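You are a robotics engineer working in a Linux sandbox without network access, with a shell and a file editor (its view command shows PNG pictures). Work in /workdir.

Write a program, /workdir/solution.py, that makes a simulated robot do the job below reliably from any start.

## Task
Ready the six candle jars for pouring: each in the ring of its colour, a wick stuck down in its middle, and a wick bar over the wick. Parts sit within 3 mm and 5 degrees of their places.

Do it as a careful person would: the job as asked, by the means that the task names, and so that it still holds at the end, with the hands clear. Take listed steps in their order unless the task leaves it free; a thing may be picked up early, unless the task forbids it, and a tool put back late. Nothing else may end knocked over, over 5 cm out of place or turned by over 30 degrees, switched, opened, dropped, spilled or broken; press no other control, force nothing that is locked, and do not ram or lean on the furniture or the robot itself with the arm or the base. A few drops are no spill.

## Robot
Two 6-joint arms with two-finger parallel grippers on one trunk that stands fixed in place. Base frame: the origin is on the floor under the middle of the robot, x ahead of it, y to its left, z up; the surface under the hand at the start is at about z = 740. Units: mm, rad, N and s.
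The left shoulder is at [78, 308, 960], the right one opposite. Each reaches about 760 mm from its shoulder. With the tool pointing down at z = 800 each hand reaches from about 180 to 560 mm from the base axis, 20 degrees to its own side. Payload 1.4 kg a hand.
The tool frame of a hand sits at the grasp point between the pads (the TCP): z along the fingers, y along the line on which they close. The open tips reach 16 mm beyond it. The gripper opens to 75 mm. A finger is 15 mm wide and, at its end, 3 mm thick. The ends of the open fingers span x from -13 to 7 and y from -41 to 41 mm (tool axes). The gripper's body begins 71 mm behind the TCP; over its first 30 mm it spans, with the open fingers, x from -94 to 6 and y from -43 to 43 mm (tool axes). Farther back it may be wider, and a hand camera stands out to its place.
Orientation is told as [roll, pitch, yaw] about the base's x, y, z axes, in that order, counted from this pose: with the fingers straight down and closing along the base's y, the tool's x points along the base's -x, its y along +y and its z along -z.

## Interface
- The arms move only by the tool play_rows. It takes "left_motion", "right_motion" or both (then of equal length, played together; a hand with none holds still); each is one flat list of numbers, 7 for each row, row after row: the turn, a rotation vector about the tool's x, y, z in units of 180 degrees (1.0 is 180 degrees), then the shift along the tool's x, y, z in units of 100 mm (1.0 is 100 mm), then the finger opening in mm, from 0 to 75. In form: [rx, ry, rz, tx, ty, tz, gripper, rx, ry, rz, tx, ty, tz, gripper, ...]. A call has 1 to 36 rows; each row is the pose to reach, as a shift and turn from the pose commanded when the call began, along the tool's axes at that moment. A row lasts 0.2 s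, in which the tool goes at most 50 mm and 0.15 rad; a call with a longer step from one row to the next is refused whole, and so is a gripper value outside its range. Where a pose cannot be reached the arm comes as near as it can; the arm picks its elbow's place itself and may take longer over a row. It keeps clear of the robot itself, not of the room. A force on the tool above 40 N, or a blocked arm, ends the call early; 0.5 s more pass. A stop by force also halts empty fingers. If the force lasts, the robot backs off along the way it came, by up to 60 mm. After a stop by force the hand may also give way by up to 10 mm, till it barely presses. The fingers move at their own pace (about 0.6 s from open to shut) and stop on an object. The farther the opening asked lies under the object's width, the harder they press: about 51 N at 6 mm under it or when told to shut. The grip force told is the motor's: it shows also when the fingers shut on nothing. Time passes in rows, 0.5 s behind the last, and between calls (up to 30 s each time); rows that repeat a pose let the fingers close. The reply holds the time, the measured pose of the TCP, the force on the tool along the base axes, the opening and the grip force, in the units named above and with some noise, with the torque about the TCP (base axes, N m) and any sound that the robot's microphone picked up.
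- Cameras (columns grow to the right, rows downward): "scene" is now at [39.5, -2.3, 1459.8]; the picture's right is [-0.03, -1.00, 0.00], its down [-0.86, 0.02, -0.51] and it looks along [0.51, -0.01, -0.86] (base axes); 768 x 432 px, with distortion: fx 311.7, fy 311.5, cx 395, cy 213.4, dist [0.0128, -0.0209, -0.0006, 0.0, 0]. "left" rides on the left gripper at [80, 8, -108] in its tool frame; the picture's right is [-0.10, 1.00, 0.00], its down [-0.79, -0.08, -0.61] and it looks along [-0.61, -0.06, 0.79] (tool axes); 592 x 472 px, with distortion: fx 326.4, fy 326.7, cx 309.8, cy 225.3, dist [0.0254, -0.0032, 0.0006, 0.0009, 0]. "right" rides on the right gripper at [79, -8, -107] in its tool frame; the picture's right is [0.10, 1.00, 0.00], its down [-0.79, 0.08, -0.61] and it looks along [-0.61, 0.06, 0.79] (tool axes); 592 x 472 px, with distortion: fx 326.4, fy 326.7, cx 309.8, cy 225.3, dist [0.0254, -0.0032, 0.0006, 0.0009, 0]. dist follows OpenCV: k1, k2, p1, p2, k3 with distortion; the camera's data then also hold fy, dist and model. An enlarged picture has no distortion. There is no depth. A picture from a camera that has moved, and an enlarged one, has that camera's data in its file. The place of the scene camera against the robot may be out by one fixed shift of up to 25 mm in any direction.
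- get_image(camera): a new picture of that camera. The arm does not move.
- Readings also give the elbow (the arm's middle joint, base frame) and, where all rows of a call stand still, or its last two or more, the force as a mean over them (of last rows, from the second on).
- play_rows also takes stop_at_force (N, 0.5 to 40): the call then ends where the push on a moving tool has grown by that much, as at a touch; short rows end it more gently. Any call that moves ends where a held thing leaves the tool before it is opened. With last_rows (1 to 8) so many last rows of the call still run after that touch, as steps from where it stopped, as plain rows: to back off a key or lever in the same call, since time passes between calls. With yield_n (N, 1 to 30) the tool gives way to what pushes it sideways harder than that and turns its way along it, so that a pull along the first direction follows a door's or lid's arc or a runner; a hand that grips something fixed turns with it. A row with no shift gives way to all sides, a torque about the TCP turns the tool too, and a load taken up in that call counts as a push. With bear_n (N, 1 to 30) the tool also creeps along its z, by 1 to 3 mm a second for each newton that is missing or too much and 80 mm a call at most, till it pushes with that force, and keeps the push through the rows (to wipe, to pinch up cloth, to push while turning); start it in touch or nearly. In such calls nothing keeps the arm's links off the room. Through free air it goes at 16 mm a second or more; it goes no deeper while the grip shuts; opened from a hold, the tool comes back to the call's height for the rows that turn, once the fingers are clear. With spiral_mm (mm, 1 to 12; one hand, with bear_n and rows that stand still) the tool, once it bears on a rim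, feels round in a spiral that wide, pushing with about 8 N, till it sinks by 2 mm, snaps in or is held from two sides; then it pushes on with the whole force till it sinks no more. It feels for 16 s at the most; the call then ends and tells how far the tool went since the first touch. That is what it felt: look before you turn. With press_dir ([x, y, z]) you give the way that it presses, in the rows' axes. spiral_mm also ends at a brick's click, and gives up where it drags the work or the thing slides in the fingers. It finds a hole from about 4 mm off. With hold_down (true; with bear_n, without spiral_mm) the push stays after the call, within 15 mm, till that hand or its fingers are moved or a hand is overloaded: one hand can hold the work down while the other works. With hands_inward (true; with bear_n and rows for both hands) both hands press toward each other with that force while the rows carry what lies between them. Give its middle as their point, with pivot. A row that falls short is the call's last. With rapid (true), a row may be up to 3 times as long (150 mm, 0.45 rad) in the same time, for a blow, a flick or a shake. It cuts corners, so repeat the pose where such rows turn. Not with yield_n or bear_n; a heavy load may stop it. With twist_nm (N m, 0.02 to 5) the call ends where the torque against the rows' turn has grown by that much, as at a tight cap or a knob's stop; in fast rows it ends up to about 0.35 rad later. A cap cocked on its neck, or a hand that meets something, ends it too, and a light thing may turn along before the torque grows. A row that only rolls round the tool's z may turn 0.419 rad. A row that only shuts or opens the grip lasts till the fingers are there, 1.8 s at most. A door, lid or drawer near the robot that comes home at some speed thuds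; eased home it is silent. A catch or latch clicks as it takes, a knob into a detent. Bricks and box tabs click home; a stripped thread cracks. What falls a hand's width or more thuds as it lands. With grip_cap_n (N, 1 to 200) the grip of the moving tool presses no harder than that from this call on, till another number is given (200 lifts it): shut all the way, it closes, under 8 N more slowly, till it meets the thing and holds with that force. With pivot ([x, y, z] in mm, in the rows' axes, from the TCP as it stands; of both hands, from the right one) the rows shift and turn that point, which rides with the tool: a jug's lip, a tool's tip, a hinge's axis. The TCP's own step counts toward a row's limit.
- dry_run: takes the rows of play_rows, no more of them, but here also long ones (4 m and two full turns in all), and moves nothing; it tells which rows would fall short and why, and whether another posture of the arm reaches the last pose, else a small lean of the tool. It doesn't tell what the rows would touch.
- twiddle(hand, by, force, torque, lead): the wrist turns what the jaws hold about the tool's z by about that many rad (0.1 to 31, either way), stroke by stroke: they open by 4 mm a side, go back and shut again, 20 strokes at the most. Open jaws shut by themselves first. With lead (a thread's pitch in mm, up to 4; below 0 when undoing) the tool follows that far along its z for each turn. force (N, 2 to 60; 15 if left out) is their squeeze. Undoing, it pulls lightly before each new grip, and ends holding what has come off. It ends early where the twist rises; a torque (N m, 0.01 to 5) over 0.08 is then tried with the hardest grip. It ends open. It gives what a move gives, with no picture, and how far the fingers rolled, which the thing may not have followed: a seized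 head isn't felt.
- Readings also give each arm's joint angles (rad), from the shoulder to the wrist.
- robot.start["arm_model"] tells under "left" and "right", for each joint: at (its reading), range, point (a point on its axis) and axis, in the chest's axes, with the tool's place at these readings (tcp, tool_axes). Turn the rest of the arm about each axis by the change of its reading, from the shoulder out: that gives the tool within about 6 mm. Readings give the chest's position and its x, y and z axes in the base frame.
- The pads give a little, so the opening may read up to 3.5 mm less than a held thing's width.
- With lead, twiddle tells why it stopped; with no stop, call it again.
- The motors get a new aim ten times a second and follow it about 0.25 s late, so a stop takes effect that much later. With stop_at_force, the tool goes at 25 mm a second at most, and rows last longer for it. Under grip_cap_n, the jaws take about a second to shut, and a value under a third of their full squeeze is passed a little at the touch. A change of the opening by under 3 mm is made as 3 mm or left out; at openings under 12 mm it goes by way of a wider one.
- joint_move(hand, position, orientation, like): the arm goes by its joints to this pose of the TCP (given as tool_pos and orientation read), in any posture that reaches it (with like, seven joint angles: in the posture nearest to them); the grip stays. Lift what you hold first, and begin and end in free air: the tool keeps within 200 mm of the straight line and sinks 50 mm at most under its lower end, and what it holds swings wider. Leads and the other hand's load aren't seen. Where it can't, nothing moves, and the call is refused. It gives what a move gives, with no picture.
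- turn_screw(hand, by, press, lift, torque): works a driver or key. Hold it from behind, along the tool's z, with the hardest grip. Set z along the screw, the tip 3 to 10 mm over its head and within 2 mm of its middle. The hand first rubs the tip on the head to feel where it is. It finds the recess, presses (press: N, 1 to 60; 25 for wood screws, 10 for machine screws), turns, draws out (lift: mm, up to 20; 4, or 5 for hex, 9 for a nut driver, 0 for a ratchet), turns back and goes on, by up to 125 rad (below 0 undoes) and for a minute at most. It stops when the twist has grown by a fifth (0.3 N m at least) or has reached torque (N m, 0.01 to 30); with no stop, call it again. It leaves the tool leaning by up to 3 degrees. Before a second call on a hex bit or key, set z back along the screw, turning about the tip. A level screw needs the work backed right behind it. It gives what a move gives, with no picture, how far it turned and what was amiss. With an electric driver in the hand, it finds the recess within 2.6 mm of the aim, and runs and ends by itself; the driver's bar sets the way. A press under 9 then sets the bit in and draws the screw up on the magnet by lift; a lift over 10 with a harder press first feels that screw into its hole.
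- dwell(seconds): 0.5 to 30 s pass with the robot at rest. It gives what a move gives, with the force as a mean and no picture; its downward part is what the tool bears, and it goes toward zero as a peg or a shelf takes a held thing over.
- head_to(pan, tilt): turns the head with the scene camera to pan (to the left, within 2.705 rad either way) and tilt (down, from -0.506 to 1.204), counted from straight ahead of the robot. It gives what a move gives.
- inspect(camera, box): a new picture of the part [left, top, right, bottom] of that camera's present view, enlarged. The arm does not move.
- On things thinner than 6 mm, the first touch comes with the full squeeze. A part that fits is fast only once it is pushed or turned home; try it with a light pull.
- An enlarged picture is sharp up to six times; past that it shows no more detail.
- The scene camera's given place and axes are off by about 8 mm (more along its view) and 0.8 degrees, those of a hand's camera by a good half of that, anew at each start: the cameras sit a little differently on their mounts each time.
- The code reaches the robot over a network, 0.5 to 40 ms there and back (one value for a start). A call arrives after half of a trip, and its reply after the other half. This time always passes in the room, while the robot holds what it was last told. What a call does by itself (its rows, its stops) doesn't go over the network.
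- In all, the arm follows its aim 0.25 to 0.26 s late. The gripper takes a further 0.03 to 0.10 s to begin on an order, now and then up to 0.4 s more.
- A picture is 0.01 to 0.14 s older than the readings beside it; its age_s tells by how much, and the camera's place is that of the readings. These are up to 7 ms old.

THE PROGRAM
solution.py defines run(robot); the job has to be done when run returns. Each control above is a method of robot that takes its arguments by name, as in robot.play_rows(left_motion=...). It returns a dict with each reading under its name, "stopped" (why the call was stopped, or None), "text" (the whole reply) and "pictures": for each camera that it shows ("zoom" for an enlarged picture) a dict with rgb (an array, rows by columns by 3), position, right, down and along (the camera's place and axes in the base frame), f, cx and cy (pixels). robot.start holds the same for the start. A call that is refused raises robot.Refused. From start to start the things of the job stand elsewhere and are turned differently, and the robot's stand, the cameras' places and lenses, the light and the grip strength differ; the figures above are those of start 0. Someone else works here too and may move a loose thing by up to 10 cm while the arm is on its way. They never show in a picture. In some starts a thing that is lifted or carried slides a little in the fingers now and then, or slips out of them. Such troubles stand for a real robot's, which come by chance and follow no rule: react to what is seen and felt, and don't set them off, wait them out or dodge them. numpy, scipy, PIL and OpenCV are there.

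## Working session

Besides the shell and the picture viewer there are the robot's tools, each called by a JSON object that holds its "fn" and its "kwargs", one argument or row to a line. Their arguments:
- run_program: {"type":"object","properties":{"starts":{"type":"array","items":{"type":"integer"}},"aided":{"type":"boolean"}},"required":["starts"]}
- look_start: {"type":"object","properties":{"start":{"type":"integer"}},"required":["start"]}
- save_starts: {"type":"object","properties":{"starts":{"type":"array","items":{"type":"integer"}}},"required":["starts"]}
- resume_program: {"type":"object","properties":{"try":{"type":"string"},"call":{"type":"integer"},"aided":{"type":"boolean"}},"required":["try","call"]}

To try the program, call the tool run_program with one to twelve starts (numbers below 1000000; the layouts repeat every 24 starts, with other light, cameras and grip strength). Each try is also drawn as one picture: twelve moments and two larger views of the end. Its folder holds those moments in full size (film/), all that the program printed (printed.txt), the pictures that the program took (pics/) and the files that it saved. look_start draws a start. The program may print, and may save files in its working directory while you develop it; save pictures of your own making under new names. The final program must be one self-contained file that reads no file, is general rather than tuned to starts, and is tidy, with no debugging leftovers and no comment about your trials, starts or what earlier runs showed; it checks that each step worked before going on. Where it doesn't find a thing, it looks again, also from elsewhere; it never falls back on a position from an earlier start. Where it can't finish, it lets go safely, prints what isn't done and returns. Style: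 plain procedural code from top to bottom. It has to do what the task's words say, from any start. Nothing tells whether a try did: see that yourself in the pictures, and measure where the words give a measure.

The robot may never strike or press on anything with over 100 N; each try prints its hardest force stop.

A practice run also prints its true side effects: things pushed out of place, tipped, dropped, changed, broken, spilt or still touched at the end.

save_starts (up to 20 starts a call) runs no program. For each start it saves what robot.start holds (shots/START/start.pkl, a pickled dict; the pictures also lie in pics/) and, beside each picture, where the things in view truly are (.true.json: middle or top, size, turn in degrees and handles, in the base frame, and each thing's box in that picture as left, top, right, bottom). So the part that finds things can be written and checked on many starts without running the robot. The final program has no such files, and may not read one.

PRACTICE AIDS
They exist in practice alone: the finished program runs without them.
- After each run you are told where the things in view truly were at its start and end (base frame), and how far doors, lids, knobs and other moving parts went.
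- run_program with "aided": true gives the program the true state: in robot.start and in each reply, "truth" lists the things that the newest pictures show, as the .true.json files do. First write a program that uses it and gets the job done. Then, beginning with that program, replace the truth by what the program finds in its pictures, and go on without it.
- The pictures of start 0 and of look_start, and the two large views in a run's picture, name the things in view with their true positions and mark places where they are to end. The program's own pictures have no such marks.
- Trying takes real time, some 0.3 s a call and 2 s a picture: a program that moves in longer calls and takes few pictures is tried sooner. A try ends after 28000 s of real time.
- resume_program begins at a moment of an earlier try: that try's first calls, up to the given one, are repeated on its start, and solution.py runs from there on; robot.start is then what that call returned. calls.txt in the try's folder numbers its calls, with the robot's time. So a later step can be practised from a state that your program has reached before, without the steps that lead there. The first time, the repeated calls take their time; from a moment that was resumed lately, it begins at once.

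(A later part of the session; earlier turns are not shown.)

```bash
cd /workdir; cat src/d_arm.py
```

```text
# ---------------------------------------------------------------- the arms
# An arm's calibration holds, in this order: shift and turn of its base, five joint offsets,
# four joints' sag for each N m, shift and turn of its camera.

USUAL_CALIBRATION = np.r_[np.zeros(4), -0.8 * DEG, np.zeros(6), 0.4e-3, 1.0e-3, 6e-3, 23e-3, np.zeros(6)]
CALIBRATION_SCATTER = np.r_[25, 25, 8, 0.5 * DEG, 0.7 * DEG, [1.2 * DEG] * 3, [3 * DEG] * 3,
                            0.4e-3, 0.7e-3, 4e-3, 10e-3, 4, 4, 8, [0.35 * DEG] * 3]
YAW_PLAY = 0.15 * DEG
FRICTION = np.array([4, 14, 9, 6, 7, 6]) * 1e-3  # how far a sliding joint trails its command
JITTER = np.array([3, 4, 5, 3.5, 2.3, 2.5]) * 1e-3  # how far from its mark a joint comes to rest
USUAL_BIAS = np.array([0, 1, -4, 1, 0, 0]) * 1e-3  # command less reading at which a joint bears no friction
STIFFNESS = np.array([80, 80, 80, 10, 10, 10.0])  # N m / rad
OPEN = 75.0
TCP = np.zeros(3)


class Trouble(Exception):
    """A step did not work out; the scene has to be looked at anew."""


def make_arm(robot, hand):
    arm = SimpleNamespace(robot=robot, hand=hand, calibration=USUAL_CALIBRATION.copy(), sightings=[], slack=0.0,
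                          q=None, command=None, grip=OPEN, bias=None, hold=None, load=0.0)
    take_readings(arm, robot.start)
    return arm


def take_readings(arm, reply):
    """The joint angles are told coarsely; the finely told place of the tool sharpens them."""
    a, side = reply[arm.hand + "_joint angles"], SIDE[arm.hand]
    q = np.array([-side * a[0], a[1], a[3] - np.pi / 2, a[4] - np.pi / 2, side * (a[5] - np.pi / 2), side * a[6]])
    T, origins, axes = chain(arm.hand, q)
    q += np.linalg.pinv(np.cross(axes, T[:3, 3] - origins).T) @ (reply[arm.hand + "_tool_pos"] - T[:3, 3])
    if arm.q is not None:
        arm.slack = np.clip(arm.slack + q[0] - arm.q[0], -YAW_PLAY, YAW_PLAY)
    arm.q, arm.width, arm.force = q, reply[arm.hand + "_width"], np.array(reply[arm.hand + "_wrist_force"])


def joint_errors(hand, q, calibration, slack):
    return np.r_[-slack, calibration[6:11]] + np.r_[0, calibration[11:15], 0] * gravity_torque(hand, q)


def base_error(hand, calibration):
    return nudged(pose(shoulder(hand)), calibration[:6]) @ pose(-shoulder(hand))


def true_pose(hand, q, calibration, slack):
    return base_error(hand, calibration) @ forward(hand, q + joint_errors(hand, q, calibration, slack))


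def tool_pose(arm, q=None):
    """Where the tool truly is at these readings, or now."""
    return true_pose(arm.hand, arm.q if q is None else q, arm.calibration, arm.slack)


def joints_for(arm, T):
    """The readings at which the tool truly is at T."""
    q = inverse(arm.hand, inv(base_error(arm.hand, arm.calibration)) @ T)
    return q - joint_errors(arm.hand, q, arm.calibration, arm.slack) if q[2] > STRAIGHT else np.r_[q[:2], -np.pi, q[3:]]


def nearest_joints(arm, T):
    """The readings for T or, if that lies too far out, for the first pose in reach on the way to the shoulder."""
    q = joints_for(arm, T)
    while q[2] < Q_MIN[2] + 0.08:
        T = shifted(T, 2 * unit(shoulder(arm.hand) - T[:3, 3]))
        q = joints_for(arm, T)
    return q


def lead_for(arm, q, point, force):
    """How far the soft joints must be commanded ahead for a point of the tool to push upward with a force."""
    T, origins, axes = chain(arm.hand, q)
    return force * np.cross(axes, apply(T, point) - origins)[:, 2] / 1000 / STIFFNESS


def synchronise(arm):
    """Rows count from the last command; this makes that command known by going to where the arm is."""
    arm.command, arm.bias = np.clip(arm.q, Q_MIN + [0, 0, 0.1, 0, 0, 0], Q_MAX), USUAL_BIAS.copy()
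    T = forward(arm.hand, arm.command)
    angles = Rotation.from_matrix(T[:3, :3] @ DOWN).as_euler("xyz")
    try:
        take_readings(arm, arm.robot.joint_move(hand=arm.hand, position=T[:3, 3].tolist(), orientation=angles.tolist()))
    except arm.robot.Refused as refusal:
        print("The %s arm stays as it is: %s" % (arm.hand, refusal))


def play(arm, commands):
    """Plays joint commands, one for each row."""
    commands = np.clip(commands, Q_MIN - 0.02, Q_MAX + 0.02)
    for first in range(0, len(commands), 36):
        start, part, rows = inv(forward(arm.hand, arm.command)), commands[first:first + 36], []
        for q in part:
            T = start @ forward(arm.hand, q)
            rows += [*(rotvec(T[:3, :3]) / np.pi), *(T[:3, 3] / 100), arm.grip]
        try:
            reply = arm.robot.play_rows(**{arm.hand + "_motion": [float(v) for v in rows]})
        except arm.robot.Refused as refusal:
            raise Trouble("a move was refused: %s" % refusal)
        arm.command = part[-1]
        take_readings(arm, reply)
        LOG.append(("play", arm.hand, reply["time_s"], arm.command.copy(), arm.q.copy(), arm.force, arm.width, reply["stopped"], {k:v for k,v in reply.items() if k in ("text","truth")}))  # DEV
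        if reply["stopped"] or "out of reach" in reply["text"]:
            synchronise(arm)
            raise Trouble(reply["stopped"] or "the %s arm fell short" % arm.hand)


def eased(hand, path, pace):
    """Rows along a joint path that start and end softly; pace is the share of the top speed."""
    path = np.array(path)
    fine = np.vstack([np.linspace(a, b, 6, endpoint=False) for a, b in zip(path, path[1:])] + [path[-1:]])
    poses = [forward(hand, q) for q in fine]
    steps = np.array([step_to(a, b) for a, b in zip(poses, poses[1:])])
    cost = np.maximum(np.linalg.norm(steps[:, :3], axis=1) / 46, np.linalg.norm(steps[:, 3:], axis=1) / 0.138)
    along = np.r_[0, np.cumsum(cost + 1e-9)]
    count = int(np.ceil(along[-1] / pace + min(2, 3 * along[-1])))
    speed = np.minimum(1, np.minimum(np.arange(count) + 1, count - np.arange(count)) / 3)
    marks = np.cumsum(speed) / speed.sum() * along[-1]
    return list(np.array([np.interp(marks, along, fine[:, j]) for j in range(6)]).T)


def follow(arm, legs, pace=1.0, free=True):
    """Moves along joint paths. Moving joints are led by their friction, the others are left at ease."""
    rows, command, last, way = [], arm.command, arm.q, np.zeros(6)
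    for leg in legs:
        path = [command]
        for q in leg:
            moves = np.abs(q - last) > 1.5e-3
            way, last = np.where(moves, np.sign(q - last), way), np.where(moves, q, last)
            command = q + arm.bias + way * FRICTION + lead_for(arm, q, TCP, arm.load)
            path.append(command)
        rows += eased(arm.hand, path, pace)
    play(arm, rows)
    if free:
        arm.bias += np.abs(way) * np.clip(0.35 * (last - arm.q), -4e-3, 4e-3)


def straight(arm, A, B):
    """Joint path along the straight line between two tool poses."""
    step = step_to(A, B)
    count = int(max(np.linalg.norm(step[:3]) / 15, np.linalg.norm(step[3:]) / 0.15)) + 1
    return [nearest_joints(arm, nudged(A, step * (k + 1) / count)) for k in range(count)]


def set_grip(arm, width):
    arm.grip = float(width)
    play(arm, [arm.command] * 2)


def point_rates(arm, point):
    """How a point that rides with the tool moves for each joint's turn, one column a joint."""
    T, origins, axes = chain(arm.hand, arm.q + joint_errors(arm.hand, arm.q, arm.calibration, arm.slack))
    return base_error(arm.hand, arm.calibration)[:3, :3] @ np.cross(axes, apply(T, point) - origins).T


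def trim(arm, point, goal, gauge, joints=(1, 3, 4), tries=8, free=True):
    """Moves as few joints as need be till each entry of gauge @ (goal - point) is within 1.

    The joints stick and slip, so each try ends a little off by chance; the first good one is kept.
    """
    for attempt in range(tries + 1):
        error = gauge @ (goal - apply(tool_pose(arm), point))
        if np.abs(error).max() < 1 + 0.06 * attempt or attempt == tries:
            return np.abs(error).max()
        options = []
        for subset in range(1, 2 ** len(joints)):
            used = [j for k, j in enumerate(joints) if subset >> k & 1]
            rates = gauge @ point_rates(arm, point)[:, used]
            change = np.linalg.solve(rates.T @ rates + 200 * np.eye(len(used)), rates.T @ error)
            miss = np.sum((rates @ change - error) ** 2) + np.sum((rates * JITTER[used]) ** 2) / 2
            options.append((miss + 200 * change @ change, used, change))
        _, used, change = min(options, key=lambda option: option[0])
        q = arm.q.copy()
        q[used] += np.sign(change) * np.clip(np.abs(change), 3e-3, 0.08)
        follow(arm, [[q]], 0.4, free)


def aim(arm, point, goal, tolerance, free=True):
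    """Sets the wrist so that the point will meet its goal when the arm sinks by its shoulder alone."""
    arc = point_rates(arm, point)[:, 1]
    return trim(arm, point, goal, np.c_[np.eye(2), -arc[:2] / arc[2]] / tolerance, (3, 4), free=free)


def sink(arm, point, z, free=False):
    """Lowers a point to a height by the shoulder alone, the steadiest way that the arm can move."""
    q = arm.q.copy()
    q[1] += (z - apply(tool_pose(arm), point)[2]) / point_rates(arm, point)[2, 1]
    if q[1] > arm.q[1] + 2e-3:
        follow(arm, [[q]], 0.2, free)


def glide(arm, point, goal, free=False):
    """A short straight move of a point, by shoulder and wrist."""
    q, joints = arm.q.copy(), [1, 3, 4]
    q[joints] += np.linalg.solve(point_rates(arm, point)[:, joints], goal - apply(tool_pose(arm), point))
    follow(arm, [[q]], 0.2, free)


def parked(arm):
    """The posture in which an arm is clear of the table and out of the scene camera's view."""
    return np.array([0.25 * SIDE[arm.hand], -0.38, 0.0, -0.15, 0, 0])


def camera_pose(arm, sighting, calibration):
    mount = sighting.mount @ nudged(pose(), calibration[15:])
    return true_pose(arm.hand, sighting.q, calibration, sighting.slack) @ mount


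def look(arm):
    """A view from the hand's camera, taken once the arm has settled, with the hand itself masked."""
    take_readings(arm, arm.robot.dwell(seconds=0.5))
    reply = arm.robot.get_image(camera=arm.hand)
    picture = reply["pictures"][arm.hand]
    view = make_view(picture)
    view.sighting = SimpleNamespace(q=arm.q, slack=arm.slack, mount=inv(forward(arm.hand, arm.q)) @ view.given)
    view.camera, view.tool = camera_pose(arm, view.sighting, arm.calibration), tool_pose(arm)
    view.masked = cover(view, [apply(view.tool, piece) for piece in hand_pieces(arm.hand, arm.width)[:3]])
    log_view(view, ("look", arm.hand, pack(picture), vars(view.sighting).copy(), view.camera, view.tool, arm.width, reply.get('truth')))  # DEV
    return view


def calibrate(arm, board):
    """Fits the arm's calibration to all its sightings of the board."""
    def residuals(x):
        calibration = USUAL_CALIBRATION + x * CALIBRATION_SCATTER
        seen = [s.weight @ step_to(board, camera_pose(arm, s, calibration) @ s.board) for s in arm.sightings]
        return np.concatenate(seen + [x])

    result = least_squares(residuals, (arm.calibration - USUAL_CALIBRATION) / CALIBRATION_SCATTER, max_nfev=6)
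    arm.calibration = USUAL_CALIBRATION + result.x * CALIBRATION_SCATTER
    return result.fun[:6 * len(arm.sightings)].reshape(-1, 6)


def swivel(view, T, shift, turn):
    """The leeway of a thing in a view whose camera may be shifted and turned."""
    spread = leeway(shift, turn)
    spread[:3, 3:] = np.cross(spread[3:, 3:].T, T[:3, 3] - view.camera[:3, 3]).T
    return spread


def board_viewpoints(arm, board, count):
    """Joint angles, as unlike each other as can be, from which the hand's camera sees the board."""
    rng, found = np.random.default_rng(1), []
    for _ in range(1200):
        target = apply(board, rng.uniform(-1, 1, 3) * [25, 60, 0])
        yaw = heading(target - shoulder(arm.hand)) + rng.uniform(-85, 85) * DEG
        R = tool_axes(yaw, rng.uniform(0, 45) * DEG, rng.uniform(-12, 12) * DEG)
        T = pose(target - R @ ([80, 0, -107] + rng.uniform(220, 340) * unit(np.array([-0.3, 0, 1]))), R)
        q = joints_for(arm, T)
        if within_limits(q, 0.12) and 900 < T[2, 3] and T[0, 3] < 600:
            found.append(q)
    found = np.array(found)
    scaled = (found - found.mean(0)) / found.std(0)
    chosen = [np.argmin((scaled ** 2).sum(1))]
    while len(chosen) < count:
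        chosen.append(np.argmax(np.linalg.norm(scaled[:, None] - scaled[chosen], axis=2).min(1)))
    return sorted(found[chosen], key=lambda q: q[5])


def calibrate_arm(arm, board):
    for q in board_viewpoints(arm, board, 10):
        follow(arm, [[q]])
        view = look(arm)
        seen = fit(view, "board", board, swivel(view, board, 8.0, (3 if len(arm.sightings) < 2 else 1.5) * DEG))
        if seen.count > 130 and seen.support > 0.75:
            scatter = np.linalg.inv(seen.information) + np.diag([0.3] * 3 + [0.05 * DEG] * 3) ** 2
            view.sighting.board = inv(view.camera) @ seen.pose
            view.sighting.weight = np.linalg.inv(np.linalg.cholesky(scatter))
            arm.sightings.append(view.sighting)
            calibrate(arm, board)
    follow(arm, [[parked(arm)]])
```

```bash
cd /workdir; cat src/e_scene.py
```

```text
# ---------------------------------------------------------------- finding things on the table

KINDS = ("jar", "wick", "bar")
HEIGHT = {"jar": JAR_HEIGHT, "wick": WICK_HEIGHT, "bar": BAR_HEIGHT}
SEAT_HEIGHT = {"jar": -POCKET_DEPTH, "wick": JAR_FLOOR - POCKET_DEPTH, "bar": JAR_HEIGHT - POCKET_DEPTH - BOSS_HEIGHT}
LEAST_SUPPORT = {"jar": 0.5, "wick": 0.55, "bar": 0.6}
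LEAST_APART = {"jar": 50.0, "wick": 15.0, "bar": 15.0}
SEAT_LEEWAY = {"jar": ((2, 2, 2), (0.5, 0.5, 0)), "wick": ((2, 2, 0), (0, 0, 0)), "bar": ((2, 2, 1), (1, 1, 5))}
STRAY_LEEWAY = {"jar": ((4, 4, 3), (4, 4, 0)), "wick": ((7, 7, 0), (0, 0, 0)), "bar": ((6, 6, 3), (4, 4, 15))}
SHIFT_ALLOWED, TURN_ALLOWED = 3.0, 5 * DEG
SEATED_SUPPORT = 0.45
PERCH = 5 * DEG
MOST_LOOKS = 3
MOST_MISSES = 3
TALL = 1100.0


def seat(scene, kind, ring):
    """The pose in which a part is to end; a bar lies along the board's long side."""
    return scene.board @ pose(RINGS[ring] + SEAT_HEIGHT[kind] * EZ, rz(np.pi / 2))


def make_thing(kind, T, ring=None, merit=0.0):
    """A part: the ring that it is at, whether it sits well there (None: in doubt), and the rings that it suits."""
    return SimpleNamespace(kind=kind, pose=T, ring=ring, good=None, rings=range(len(RINGS)), looks=0, merit=merit)


def middle(thing):
    return apply(thing.pose, [0, 0, HEIGHT[thing.kind] / 2])


def floors(scene):
    """What parts can rest on, besides the table."""
    return [column(scene.board, BOARD_TOP, BOARD_HALF)] + [column(T, CARD_TOP, CARD_HALF) for T in scene.cards]


def grounded(scene, places):
    """These places, set down on what lies under them."""
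    tops = np.where(plan_distances(floors(scene), places) == 0, np.array(floors(scene))[:, -1:], TABLE)
    return np.c_[places[:, :2], tops.max(0)]


def scene_view(scene, picture):
    view = make_view(picture)
    view.camera = view.given @ scene.camera_error
    log_view(view, ("scene", pack(picture), view.camera))  # DEV
    return view


def zoom_on(scene, points):
    """An enlarged view from the scene camera that takes in these points."""
    full = np.array(scene.overview.masked.shape[::-1])
    pixels = project(scene.overview, points)
    size = full * np.clip(np.max(np.ptp(pixels, axis=0) / full), 1 / 6, 0.9)
    low = np.clip((pixels.min(0) + pixels.max(0) - size) / 2, 0, full - size - 1)
    box = [int(v) for v in (*low, *(low + size))]
    return scene_view(scene, scene.robot.inspect(camera="scene", box=box)["pictures"]["zoom"])


def tint(scene, colours):
    """Colours without their brightness and the camera's cast: red against green, and yellow against blue."""
    r, g, b = np.moveaxis(np.log(colours + 4) - np.log(scene.grey), -1, 0)
    return np.stack([(r - g) / 1.4, (r + g - 2 * b) / 2.4], -1)


def colours_at(view, points):
    return sample(view.rgb, project(view, points))


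def tint_at(scene, view, points):
    return np.median(tint(scene, colours_at(view, points)), axis=0)


def find_board(scene):
    """Finds the board, which fixes the world, and the scene camera's true place against it."""
    for pan in (0.0, 0.25, -0.25):
        scene.robot.head_to(pan=pan, tilt=0.98)
        scene.camera_error = pose()
        view = scene.overview = scene_view(scene, scene.robot.get_image(camera="scene")["pictures"]["scene"])
        places, turns = grid((350, -400), (700, 400), 4.0, BOARD_TOP), [rz(yaw * DEG) for yaw in (-6, 0, 6)]
        rough = best_matches(view, "board", places, turns, 1)[0]
        rough = fit(view, "board", rough, leeway((4, 4, 10), (0, 0, 4 * DEG))).pose
        scene.board = shifted(rough, (BOARD_TOP - rough[2, 3]) * EZ)
        close = zoom_on(scene, apply(rough, block(BOARD_HALF + 10, 0, 0)))
        seen = fit(close, "board", rough, swivel(close, rough, 5.0, 0.7 * DEG))
        if seen.support > 0.7:
            scene.camera_error = inv(close.given) @ scene.board @ inv(seen.pose) @ close.given
            view.camera, close.camera = view.given @ scene.camera_error, close.given @ scene.camera_error
            table = apply(scene.board, grid((-280, -400), (200, 400), 10.0, TABLE - BOARD_TOP))
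            scene.grey = np.median(colours_at(view, table), axis=0)
            band = circle((RING_OUTER + POCKET_RADIUS) / 2, 0, 24)
            scene.ring_tints = np.array([tint_at(scene, close, apply(scene.board, band + ring)) for ring in RINGS])
            return
    raise Trouble("the board was not found")


def find_poster(scene):
    """The poster, as an obstacle: the foot of the large light patch behind the board."""
    low = scene.board[:2, 3] + [BOARD_HALF[0] + 20, -450]
    places = grid(low, low + [280, 900], 2.0, TABLE)
    light = colours_at(scene.overview, places.reshape(-1, len(np.unique(places[:, 0])), 3)).min(2)
    mask = cv2.morphologyEx(np.uint8(light > np.percentile(light, [25, 95]).mean()), cv2.MORPH_CLOSE, np.ones((3, 3)))
    cv2.drawContours(mask, cv2.findContours(mask, cv2.RETR_EXTERNAL, cv2.CHAIN_APPROX_SIMPLE)[0], -1, 1, -1)
    mask = cv2.morphologyEx(mask, cv2.MORPH_OPEN, cv2.getStructuringElement(cv2.MORPH_ELLIPSE, (15, 15)))
    patches = cv2.findContours(mask, cv2.RETR_EXTERNAL, cv2.CHAIN_APPROX_SIMPLE)[0]
    if not patches:
        return []
    corners = low + 2.0 * cv2.convexHull(max(patches, key=cv2.contourArea))[:, 0] - scene.overview.camera[:2, 3]
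    sides = np.roll(corners, 1, axis=0) - corners
    front = sides[np.argmax(np.abs(sides[:, 1]) * (corners[:, 0] < corners[:, 0].min() + 60))]
    axes = pose(scene.overview.camera[:3, 3], rz(wrap(heading(front) - np.pi / 2, np.pi)))
    x, y = (corners @ axes[:2, :2]).T
    y *= x.min() / x
    return [column(axes @ pose([x.min() + 100, (y.min() + y.max()) / 2, 0]), TALL, (100, np.ptp(y) / 2 + 10))]


def find_card(scene, views):
    """The card on which the wicks stand: where it last was, else anywhere."""
    guesses = scene.cards
    for afresh in (False, True):
        if afresh:
            places = grid((200, -650), (700, 650), 5.0, CARD_TOP)
            shade = tint(scene, colours_at(scene.overview, places))
            places = places[(shade[:, 1] - shade[:, 0] > 0.06) & (plan_distances(floors(scene)[:1], places)[0] > 50)]
            guesses = best_matches(scene.overview, "card", places, [rz(yaw * DEG) for yaw in range(0, 180, 4)], 2)
        for seen in (fit(view, "card", T, leeway((3, 3, 0), (0, 0, 2 * DEG))) for T in guesses for view in views):
            if seen.support * seen.count > 110:
                return [seen.pose]
    return []


def best_matches(view, kind, places, turns, count):
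    """The poses, apart from each other, at which a view looks most like this shape."""
    if len(places) == 0:
        return []
    scores = scan(view, kind, turns, places)
    best, found = scores.max(0), []
    for _ in range(count):
        k = best.argmax()
        found.append(pose(places[k], turns[scores[:, k].argmax()]))
        best[np.linalg.norm(places - places[k], axis=1) < 20] = -1
    return found


def candidates(scene, view, kind):
    """Where upright things of this kind may stand."""
    places = grounded(scene, grid((150, -760), (820, 760), 3.0, 0.0))
    mark = {"jar": [JAR_BORE, 0, JAR_HEIGHT], "wick": [0, 0, 10], "bar": [0, 0, BAR_HEIGHT]}[kind]
    busy = cv2.GaussianBlur(np.hypot(view.edges[..., 0], view.edges[..., 1]), (0, 0), 3)
    busy *= 1 - covering(view, scene.things)
    places = places[np.concatenate([sample(busy, project(view, part + mark)) for part in np.array_split(places, 8)]) > 0.22]
    if scene.poster:
        places = places[plan_distances(scene.poster, places)[0] > 0]
    return best_matches(view, kind, places, [rz(yaw * DEG) for yaw in range(0, 180, 10 if kind == "bar" else 180)], 10)


def covering(view, things):
    return cover(view, [apply(thing.pose, piece) for thing in things for piece in PIECES[thing.kind]], 2)


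def in_front(view, things, T):
    """Mask of those things that are nearer to the camera than T, seen from above."""
    def distance(place):
        return np.linalg.norm((place - view.camera)[:2, 3])
    return covering(view, [thing for thing in things if distance(thing.pose) < distance(T) - 15])


def stands_out(view, T, hidden):
    """Whether a wick at T shows as a line that differs alike from what is on either side of it."""
    points, tangents = straight_edge(10 * EZ, WICK_HEIGHT * EZ)
    points = apply(T, points)
    across = 2.4 * WICK_RADIUS * unit(np.cross(T[:3, 2], T[:3, 3] - view.camera[:3, 3]))
    left, centre, right = (colours_at(view, points + side * across) for side in (-1, 0, 1))
    shown = sample(hidden, project(view, points)) == 0
    return shown.any() and np.mean(((centre - left) * (centre - right)).sum(1)[shown] > view.noise ** 2) > 0.5


def by_tip(view, T, hidden):
    """A wick at T, moved along the line of sight to where the stroke that it draws in the picture ends."""
    rises = np.arange(-12, 7, 0.2)
    points = apply(T, np.outer(WICK_HEIGHT + rises, EZ))
    if sample(1 - (hidden | view.masked), project(view, points)).min() < 1:
        return T
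    sight = apply(T, WICK_HEIGHT * EZ) - view.camera[:3, 3]
    across = 2 * WICK_RADIUS * unit(np.cross(EZ, sight))
    left, centre, right = (colours_at(view, points + side * across) for side in (-1, 0, 1))
    own = np.median(centre[rises < -7], axis=0)
    likeness = np.linalg.norm(centre - (left + right) / 2, axis=1) - np.linalg.norm(centre - own, axis=1)
    slope = min(2.0, np.hypot(sight[0], sight[1]) / abs(sight[2]))
    return shifted(T, rises[np.cumsum(likeness).argmax()] * slope * unit(sight * [1, 1, 0]))


def misses_at(scene, T):
    """How often a hand has found nothing at this place."""
    return sum(np.linalg.norm((T - other)[:3, 3]) < 8 for other in scene.misses)


def recognise(scene, view, kind, T, leniency=0.0, z_leeway=0.0):
    """The loose thing of this kind that the view shows near T, or None."""
    hidden = in_front(view, scene.things, T)
    seen = fit(view, kind, T, leeway((3, 3, z_leeway), (0, 0, 4 * DEG * (kind == "bar"))), hidden)
    thing = make_thing(kind, seen.pose, merit=seen.support ** 2 * np.sqrt(seen.count))
    thing.support = seen.support  # DEV
    if seen.count < 20 or seen.support < LEAST_SUPPORT[kind] - leniency:
        return None
    if kind == "jar":
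        shade = tint_at(scene, view, apply(seen.pose, circle((JAR_RADIUS + JAR_BORE) / 2, JAR_HEIGHT, 32)))
        hues = unit(scene.ring_tints)
        thing.rings = np.flatnonzero(hues @ hues[np.argmax(hues @ shade)] > 0.9)
        return thing if np.linalg.norm(shade) > 0.06 else None
    if kind == "bar":
        shade = tint_at(scene, view, apply(seen.pose, [[x, 0, BAR_HEIGHT] for x in (-30, -20, 20, 30)]))
        return thing if shade[1] - shade[0] > 0.04 and shade[0] > -0.1 else None
    return thing if stands_out(view, seen.pose, hidden | view.masked) else None


def jar_wall(view, T):
    """Mask of what a jar hides of its inside."""
    mouth = cover(view, [apply(T, circle(JAR_BORE - 2, JAR_HEIGHT, 24))], 0)
    return cover(view, [apply(T, PIECES["jar"][0])], 0) & (1 - mouth)


def pocket_edge(view, T):
    """Mask of where the board hides the foot of a seated jar."""
    mouth = cover(view, [apply(T, circle(POCKET_RADIUS, POCKET_DEPTH, 24))], 0)
    return cover(view, [apply(T, circle(POCKET_RADIUS, 0, 24))], 2) & (1 - mouth)


def of_kind(scene, kind):
    return [thing for thing in scene.things if thing.kind == kind]


def seated(scene, kind, ring):
    return next((thing for thing in of_kind(scene, kind) if thing.ring == ring), None)


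def stack(scene, ring):
    """The parts that are at a ring, from the lowest up."""
    return list(filter(None, (seated(scene, kind, ring) for kind in KINDS)))


def perched_bar(view, level, hidden, otherwise):
    """The pose of a bar that has one end of its boss on the jar's rim, if that fits the view better than a level one."""
    fits = [fit(view, "bar", level @ pose(abs(end) * BOSS_HEIGHT / 2 * EZ, ry(end * PERCH)),
                leeway((2, 2, 0.2), (0, 0, 3 * DEG)), hidden) for end in (0, -1, 1)]
    best = max(fits, key=lambda seen: seen.support)
    note("perch", view, *[seen.support for seen in fits])  # DEV
    return best.pose if best.support > fits[0].support + 0.025 else otherwise


def see_seated(scene, view, kind, ring, T, leeways=SEAT_LEEWAY):
    """The pose, near T, in which a view shows a part at its ring, or None."""
    shape, bar = kind, seated(scene, "bar", ring)
    hidden = in_front(view, scene.things, T)
    if kind == "jar":
        hidden |= covering(view, [bar] if bar else []) | pocket_edge(view, T)
    elif kind == "wick" and bar:
        shape = "wick end"
    elif kind == "wick":
        hidden |= jar_wall(view, shifted(T, -JAR_FLOOR * EZ))
    shift, turn = leeways[kind]
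    seen = fit(view, shape, T, leeway(shift, np.array(turn) * DEG), hidden)
    note("seat", view, shape, T, seen.pose, seen.support, seen.count, ring)  # DEV
    if seen.support < (SEATED_SUPPORT if leeways is SEAT_LEEWAY else LEAST_SUPPORT[kind]):
        return None
    if kind == "wick":
        return by_tip(view, seen.pose, hidden)
    if kind == "bar" and leeways is SEAT_LEEWAY:
        return perched_bar(view, shifted(upright(seen.pose), (T - seen.pose)[2, 3] * EZ), hidden, seen.pose)
    return seen.pose


def see_goal(scene, view, kind, ring):
    """The seat for a part as this view shows it, which takes out the camera's error; None if it is not seen."""
    T = seat(scene, kind, ring)
    if kind == "jar":
        hidden = covering(view, [thing for thing in scene.things if thing.ring is not None])
        seen = fit(view, "board", scene.board, swivel(view, scene.board, 0.8, 0.2 * DEG), hidden)
        note("board", view, "board", scene.board, seen.pose, seen.support, seen.count)  # DEV
        return pose((seen.pose @ inv(scene.board) @ T)[:3, 3], T[:3, :3]) if seen.support > 0.6 else T
    jar = seat(scene, "jar", ring)
    seen = see_seated(scene, view, "jar", ring, shifted(jar, 2 * goal_shift(scene, kind, ring)))
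    if seen is None:
        return None
    return shifted(T, apply(seen, JAR_HEIGHT * EZ) - apply(jar, JAR_HEIGHT * EZ) - goal_shift(scene, kind, ring))


def goal_shift(scene, kind, ring):
    """Wick and bar go halfway between the middle of the ring and that of the jar, which has a little play in it."""
    if kind == "jar":
        return np.zeros(3)
    return (seated(scene, "jar", ring).pose - seat(scene, "jar", ring))[:3, 3] * [0.5, 0.5, 0]


def measure(scene, view, kind, ring, leeways=SEAT_LEEWAY):
    """A seated part's pose by this view and its misfit, as a share of what the job allows; None if it is not seen."""
    goal = see_goal(scene, view, kind, ring)
    seen = None if goal is None else see_seated(scene, view, kind, ring, goal, leeways)
    if seen is None:
        return None
    shift = (seen - goal)[:3, 3]
    turn = wrap(heading(seen[:3, 0]) - heading(goal[:3, 0]), np.pi) if kind == "bar" else 0.0
    note("measure", view, kind, ring, None, shift + goal_shift(scene, kind, ring), turn / DEG, lean(seen) / DEG)  # DEV
    return SimpleNamespace(
        pose=pose(seat(scene, kind, ring)[:3, 3] + goal_shift(scene, kind, ring) + shift, seen[:3, :3]),
        misfit=max(np.linalg.norm(shift * [1, 1, 0.6]) / SHIFT_ALLOWED, np.hypot(lean(seen), turn) / TURN_ALLOWED))


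def review_seats(scene, view):
    """Puts in doubt those seated parts that the view does not show well in their places."""
    for ring in range(len(RINGS)):
        for thing in stack(scene, ring):
            seen = measure(scene, view, thing.kind, ring)
            if thing.good and thing.looks < MOST_LOOKS and (seen is None or seen.misfit > 0.8):
                thing.good = None


def in_view(view, kind, T):
    pixels = project(view, apply(T, np.vstack(PIECES[kind])))
    return bool(np.all(pixels > 3) and np.all(pixels < np.array(view.masked.shape[::-1]) - 3))


def is_short(scene, kind):
    """Whether parts of this kind are missing; finds that have failed a hand before do not count."""
    sure = [thing for thing in of_kind(scene, kind) if thing.ring is not None or not misses_at(scene, thing.pose)]
    return len(sure) < len(RINGS)


def is_wanted(scene, thing):
    """Whether a find is of a kind that is short, and is neither known already nor known to be false."""
    gaps = [np.linalg.norm(middle(thing) - middle(other)) for other in of_kind(scene, thing.kind)]
    return (is_short(scene, thing.kind) and min(gaps, default=np.inf) > LEAST_APART[thing.kind]
            and misses_at(scene, thing.pose) < MOST_MISSES)


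def finds(scene, view_poses, kind):
    """The upright things of a kind that these views show near these poses."""
    return [recognise(scene, view, kind, T) for view, poses in view_poses for T in poses if in_view(view, kind, T)]


def ranked(scene, found):
    return sorted(filter(None, found), key=lambda thing: -thing.merit / (1 + misses_at(scene, thing.pose)))


def add_loose(scene, found):
    for thing in ranked(scene, found):
        if is_wanted(scene, thing):
            scene.things.append(thing)


def add_confirmed(scene, found):
    """Adds those finds that a much enlarged view bears out."""
    for rough in ranked(scene, found):
        if is_wanted(scene, rough):
            view = zoom_on(scene, apply(rough.pose, np.vstack(PIECES[rough.kind])))
            thing = recognise(scene, view, rough.kind, rough.pose, 0.1)
            note("confirm", view, rough.kind, rough.pose, thing and thing.pose, thing and thing.support, rough.support)  # DEV
            add_loose(scene, [thing])


def add_fallen_in(scene, view, kind):
    """Adds the wicks or bars that have come down in or on a seated jar."""
    for ring in range(len(RINGS)):
        if is_short(scene, kind) and kind != "jar" and len(stack(scene, ring)) == KINDS.index(kind):
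            seen = measure(scene, view, kind, ring, STRAY_LEEWAY)
            if seen and not misses_at(scene, seen.pose):
                scene.things.append(make_thing(kind, seen.pose, ring))


def zoom_on_table(scene, x, y, half):
    return zoom_on(scene, block(half, TABLE, TABLE + JAR_HEIGHT) + [x, scene.board[1, 3] + y, 0])


def survey(scene):
    """Looks the table over with the scene camera: first where things last were, then everywhere."""
    earlier = [thing for thing in scene.things if thing.ring is None and not misses_at(scene, thing.pose)]
    scene.things = [thing for thing in scene.things if thing.ring is not None]
    close = zoom_on(scene, apply(scene.board, block(BOARD_HALF, 0, 85)))
    review_seats(scene, close)
    views = [zoom_on_table(scene, 510, y, (300, 290)) for y in (250, -230)]
    scene.cards = find_card(scene, views)
    for kind in KINDS:
        places = [thing.pose for thing in earlier if thing.kind == kind]
        add_loose(scene, finds(scene, [(view, places) for view in views], kind))
        add_fallen_in(scene, close, kind)
        if is_short(scene, kind):
            add_confirmed(scene, finds(scene, [(view, candidates(scene, view, kind)) for view in views], kind))
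```

```bash
cd /workdir; cat src/f_plan.py
```

```text
# ---------------------------------------------------------------- planning
# A hold tells how a hand has a part: how far the fingers are tilted, and for a bar how far off its
# middle they are. A stance is a pose of the tool for picking up or setting down with such a hold.

TILTS = np.array([5, 15, 25, 33, 40, 46, 51, 56, 62]) * DEG
GRIP_HEIGHT = {"jar": 42.0, "wick": 70.0, "bar": 19.5}
THICKNESS = {"jar": 2 * JAR_FLANK[1], "wick": 2 * WICK_RADIUS, "bar": 2 * BAR_HALF[1]}
PICK_OPENING = {"jar": OPEN, "wick": 28.0, "bar": 38.0}
RELEASE_OPENING = {"jar": 68.0, "wick": 16.0, "bar": 27.0}
PICK_LIFT = {"jar": 48.0, "wick": 42.0, "bar": 42.0}
PLACE_LIFT = {"jar": 45.0, "wick": 64.0, "bar": 44.0}
DETOUR = {"jar": 15.0, "wick": 60.0, "bar": 15.0}
FLAT_VIEW = {"jar": 0.0, "wick": 8.0, "bar": 45.0}  # what it costs when the camera sees a seat almost edge-on
SEAT_ROOM = {"jar": 36.0, "wick": 28.0, "bar": 42.0}
AWKWARD = 25.0  # the cost of a pick above which a bar is first brought round or nearer
FINGERTIP = np.array([1.5, 0, 16.0])
SAFE_GAP = 14.0
SWELLING = np.array([0, 0, 0, 0, 0, 8.0, 0, 18.0])  # added to low obstacles that the hand travels over


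def is_done(scene, kind, ring):
    return any(thing.ring == ring and thing.good for thing in of_kind(scene, kind))


def own_body(arm):
    """The arm's foot and its half of the robot's stand."""
    T = base_error(arm.hand, arm.calibration)
    return [column(T @ pose(shoulder(arm.hand)), 1020.0, thickness=60.0),
            column(T @ pose([0, 210 * SIDE[arm.hand], 0]), 860.0, (158, 210))]


def room(scene):
    """The fixed obstacles. Beyond the things of the job there may be walls, so that counts as blocked."""
    y = [thing.pose[1, 3] for thing in scene.things]
    left, right = max(y + [330]) + 120, min(y + [-330]) - 120
    far = max([thing.pose[0, 3] for thing in scene.things] + [760]) + 65
    walls = [column(pose([500, side, 0]), TALL, (500, 100)) for side in (left + 100, right - 100)]
    walls.append(column(pose([far + 100, 0, 0]), TALL, (100, 1000)))
    return floors(scene) + scene.poster + walls + [c for arm in scene.arms for c in own_body(arm)]


def obstacles(scene, *without):
    things = [thing for thing in scene.things if not any(thing is other for other in without)]
    return np.array(room(scene) + [c for thing in things for c in columns_of(thing.kind, thing.pose)])


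def elbow_bend(q):
    return q[2] - STRAIGHT


def strain(q):
    """How awkward a posture is: a nearly straight arm and a bent wrist make the tool unsteady."""
    return max(0.0, 42 - elbow_bend(q) / DEG) ** 2 / 50 + (q[4] / 0.6) ** 2 + (q[5] / 1.3) ** 2


def stance_cost(arm, tool, lift, widths, columns):
    """The cost of coming straight down to this pose with the fingers at these widths; infinite if that won't do."""
    q, above = joints_for(arm, tool), joints_for(arm, shifted(tool, lift * EZ))
    if not (within_limits(q, 0.1) and within_limits(above, 0.1)):
        return np.inf
    body = apply(tool, hand_skin(arm.hand, widths[0])[1])
    body_gap = min(clearance(columns, body), body[:, 2].min() - TABLE)
    if body_gap < 5:
        return np.inf
    finger_gap = min(clearance(columns, apply(tool, hand_skin(arm.hand, width)[0]), 10.0) for width in widths)
    if finger_gap < 2.5:
        return np.inf
    return (strain(q) + strain(above)) / 2 + (20 - body_gap) ** 2 / 16 + (10 - finger_gap) ** 2 / 10


def ways_round(arm, kind, T, purpose):
    """The ways in which the hand can stand at a part: offset along it, yaw, roll, and what that costs."""
    outward = heading(T[:3, 3] - shoulder(arm.hand))
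    if kind != "bar":
        ways = [(0, outward + swing * DEG, 0, 0) for swing in (0, 15, -15, 30, -30, 50, -50, 70, -70, 90, -90)]
        return ways + [(7, outward, 0, 10)] * (kind == "jar")
    along = outward + wrap(heading(T[:3, 0]) - outward, np.pi)
    ends = (along, along - np.copysign(np.pi, along - outward))
    if purpose == "turn":
        return [(0, yaw + askew * DEG, 0, 0) for askew in (55, -55, 40, -40, 25, -25) for yaw in ends]
    if purpose == "pick":
        return [(offset, yaw, 0, (offset / 12) ** 2) for offset in (4, 12, 20) for yaw in ends]
    return [(offset, yaw, np.copysign(roll, wrap(outward - yaw)) * DEG, (roll / 3.5) ** 2)
            for offset in (4, 12, 20) for yaw in ends for roll in (0, 4, 7, 10, 12, 14)]


def tried_before(scene, tool):
    """What it costs that the tool has had setbacks in this pose."""
    return 6 * sum(np.all(np.abs(tool - other)[:3] < [0.2, 0.2, 0.2, 12]) for other in scene.setbacks)


def stances(scene, arm, kind, T, purpose, columns):
    """For each hold, the best stance in which this arm can pick, place or turn a part at T."""
    lift = (PLACE_LIFT if purpose == "place" else PICK_LIFT)[kind]
    opening = {"pick": PICK_OPENING[kind], "place": RELEASE_OPENING[kind], "turn": OPEN}[purpose]
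    best = {}
    for offset, yaw, roll, extra in ways_round(arm, kind, T, purpose):
        for tilt in TILTS:
            part = pose(T[:3, 3], rz(yaw) @ rx(roll))
            tool = part @ pose([-offset, 0, GRIP_HEIGHT[kind]], tool_axes(0, tilt))
            hold, least = (arm.hand, tilt, offset), extra + (tilt / 0.5) ** 2 + tried_before(scene, tool)
            if purpose == "place" and tilt > 42 * DEG:
                least += FLAT_VIEW[kind]
            bound = best[hold].cost if hold in best else np.inf
            if least + strain(joints_for(arm, tool)) < bound:
                cost = least + stance_cost(arm, tool, lift, (opening, THICKNESS[kind]), columns)
                if cost < bound:
                    best[hold] = SimpleNamespace(arm=arm, hold=hold, part=part, tool=tool, lift=lift, opening=opening,
                                                 pull=None, cost=cost)
    return best


def all_stances(scene, kind, T, purpose, without):
    """The stances of both arms, as if one thing were not there. A wick that goes through the bar is no obstacle."""
    threaded = [wick for wick in of_kind(scene, "wick") if kind == "bar" and np.linalg.norm((wick.pose - T)[:2, 3]) < 10]
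    columns = obstacles(scene, without, *threaded)
    return {hold: stance for arm in scene.arms for hold, stance in stances(scene, arm, kind, T, purpose, columns).items()}


def ways_to_take(scene, thing):
    """The stances for picking a thing up; a bar comes off its wick the way that it went on."""
    on_wick = thing.kind == "bar" and thing.ring is not None
    return all_stances(scene, thing.kind, thing.pose, "place" if on_wick else "pick", thing)


def cheapest(options):
    return min(filter(None, options), key=lambda option: option.cost, default=None)


def least_cost(stances):
    return min((stance.cost for stance in stances.values()), default=np.inf)


def carry(thing, picks, places, ring=None, extra=0.0):
    """The best way to take a thing from one of these stances to another with the same hold."""
    return cheapest(SimpleNamespace(thing=thing, pick=picks[hold], place=places[hold], ring=ring,
                                    cost=picks[hold].cost + places[hold].cost + extra) for hold in picks if hold in places)


def free_spots(scene, thing):
    """Places on the bare table, with room around them, those first that both arms reach well."""
    places = grid((270, -330), (520, 331), 20.0, TABLE)
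    gaps = plan_distances(obstacles(scene, thing), places).min(0)
    order = np.argsort(np.linalg.norm(places[:, :2] - [350, 0], axis=1) - 3 * np.minimum(gaps, 80))
    spots = []
    for place in places[order][gaps[order] > 45]:
        if all(np.linalg.norm(place - other) > 80 for other in spots):
            spots.append(place)
    return [pose(place, rz(yaw * DEG)) for place in spots[:8] for yaw in ((0, 40, -40) if thing.kind == "bar" else (0,))]


def ways_to_leave(scene, thing):
    """For each free spot, the stances for setting a thing down there."""
    return [all_stances(scene, thing.kind, spot, "pick", thing) for spot in free_spots(scene, thing)]


def carry_by_stages(scene, thing, picks, places):
    """The first half of a carry that sets the thing down on the way, to take it anew."""
    options = []
    for there in ways_to_leave(scene, thing):
        onward = carry(thing, there, places)
        options.append(onward and carry(thing, picks, there, extra=onward.cost + DETOUR[thing.kind]))
    return cheapest(options)


def drag_stances(scene, thing):
    """The stances for setting a fingertip on a bar, the camera turned aside, and pulling it along by stance.pull."""
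    columns, found = obstacles(scene, thing), []
    for arm, end, tilt, side in product(scene.arms, (-15, 15), np.array([40, 52, 60, 66]) * DEG, (-1, 1)):
        spot = apply(thing.pose, [end, 0, BAR_HEIGHT + 2])
        R = tool_axes(heading(spot - shoulder(arm.hand)), tilt) @ rz(side * np.pi / 2)
        tool = pose(spot - R @ FINGERTIP, R)
        for swerve in (0, 35, -35):
            pull = rz(swerve * DEG) @ unit((shoulder(arm.hand) - spot) * [1, 1, 0]) * 70
            cost = sum(stance_cost(arm, shifted(tool, k * pull), PICK_LIFT["bar"], [0], columns) for k in (0, 1)) / 2
            if cost < np.inf and min(clearance(columns, apply(shifted(thing.pose, k * pull), part_skin("bar")))
                                     for k in (0.5, 1)) > 5:
                found.append(SimpleNamespace(arm=arm, part=shifted(thing.pose, pull), tool=tool, pull=pull, opening=0.0,
                                             lift=PICK_LIFT["bar"], cost=cost + 10 + tried_before(scene, tool)))
    return sorted(found, key=lambda stance: stance.cost)[:6]


def make_handy(scene, thing):
    """The best move that makes a bar easy to take: fingers that close askew turn it, a fingertip drags it nearer."""
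    options = []
    for stance in [*all_stances(scene, "bar", thing.pose, "turn", thing).values(), *drag_stances(scene, thing)]:
        then = least_cost(all_stances(scene, "bar", stance.part, "pick", thing))
        options.append(SimpleNamespace(thing=thing, pick=stance, place=None, ring=None, cost=stance.cost + min(then, 200)))
    return cheapest(options)


def in_the_way(scene, kind, ring):
    """The uppermost thing that is on or near a seat, other than the parts that belong under it."""
    centre, below = seat(scene, kind, ring)[None, :3, 3], KINDS[:KINDS.index(kind)]
    things = [thing for thing in scene.things if not (thing.ring == ring and thing.kind in below)
              and plan_distances(columns_of(thing.kind, thing.pose), centre).min() < SEAT_ROOM[kind]]
    return max(things, key=lambda thing: KINDS.index(thing.kind), default=None)


def clear_away(scene, thing):
    picks = ways_to_take(scene, thing)
    return cheapest(carry(thing, picks, there) for there in ways_to_leave(scene, thing))


def move_to(scene, kind, ring, things, picks):
    """The best move toward seating one of these things, which can be picked from these stances, at a ring."""
    there = in_the_way(scene, kind, ring)
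    if there and (there.kind != kind or ring not in there.rings):
        return clear_away(scene, there)
    places = all_stances(scene, kind, seat(scene, kind, ring), "place", there)
    suited = [(thing, stances) for thing, stances in zip(things, picks)
              if thing is there or (not there and thing.ring is None and ring in thing.rings)]
    move = cheapest(carry(thing, stances, places, ring) for thing, stances in suited)
    if places and (move is None or (move.cost > least_cost(places) + DETOUR[kind] + 8 and not there)):
        easiest = sorted((pair for pair in suited if pair[1]), key=lambda pair: least_cost(pair[1]))[:2]
        move = cheapest([move] + [carry_by_stages(scene, thing, stances, places) for thing, stances in easiest])
    return move


def open_rings(scene, kind):
    """The rings at which a part of this kind comes next."""
    return [ring for ring in range(len(RINGS)) if not is_done(scene, kind, ring)
            and all(is_done(scene, other, ring) for other in KINDS[:KINDS.index(kind)])]


def next_move(scene, kind):
    """The best move toward seating one more part of this kind, the far row first; None if there is none."""
    rings = open_rings(scene, kind)
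    things = [thing for thing in of_kind(scene, kind) if rings and not thing.good]
    picks = [ways_to_take(scene, thing) for thing in things]
    move = next(filter(None, (move_to(scene, kind, ring, things, picks) for ring in rings)), None)
    if kind == "bar" and (move is None or move.pick.cost > AWKWARD and move.thing.ring is None):
        handier = cheapest(make_handy(scene, thing) for thing, stances in zip(things, picks)
                           if thing.ring is None and least_cost(stances) > AWKWARD)
        if handier and (move is None or handier.cost < move.pick.cost):
            return handier
    return move


def raised(q, angle):
    """The posture with the shoulder raised, and the wrist keeping the tool's tilt as far as it can."""
    return np.clip(q + [0, -angle, 0, angle, 0, 0], Q_MIN, Q_MAX - 0.02)


def route(arm, goal, columns, load):
    """A joint path to goal, no higher than it must be to keep the hand and its load clear."""
    points, options = np.vstack([*hand_skin(arm.hand, arm.grip), load]), []
    swollen = columns + np.outer(columns[:, -1] < 1000, SWELLING)

    def least_gap(a, b, columns):
        placed = (apply(tool_pose(arm, q), points) for q in np.linspace(a, b, int(np.abs(b - a).max() / 0.02) + 2))
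        return min(min(clearance(columns, at, SAFE_GAP), at[:, 2].min() - TABLE) for at in placed)

    for height in np.arange(0, 330, 25):
        up, over = (raised(q, max(0.0, TABLE + 75 + height - tool_pose(arm, q)[2, 3]) / 400) for q in (arm.q, goal))
        short = SAFE_GAP - least_gap(up, over, swollen)
        for end, top in ((arm.q, up), (goal, over)):
            short += max(0.0, least_gap(end, end, columns) - least_gap(end, top, columns) - 2)
        options.append((short, height, [up, over, goal]))
        if short <= 0:
            break
    return min(options, key=lambda option: option[:2])[2]
```

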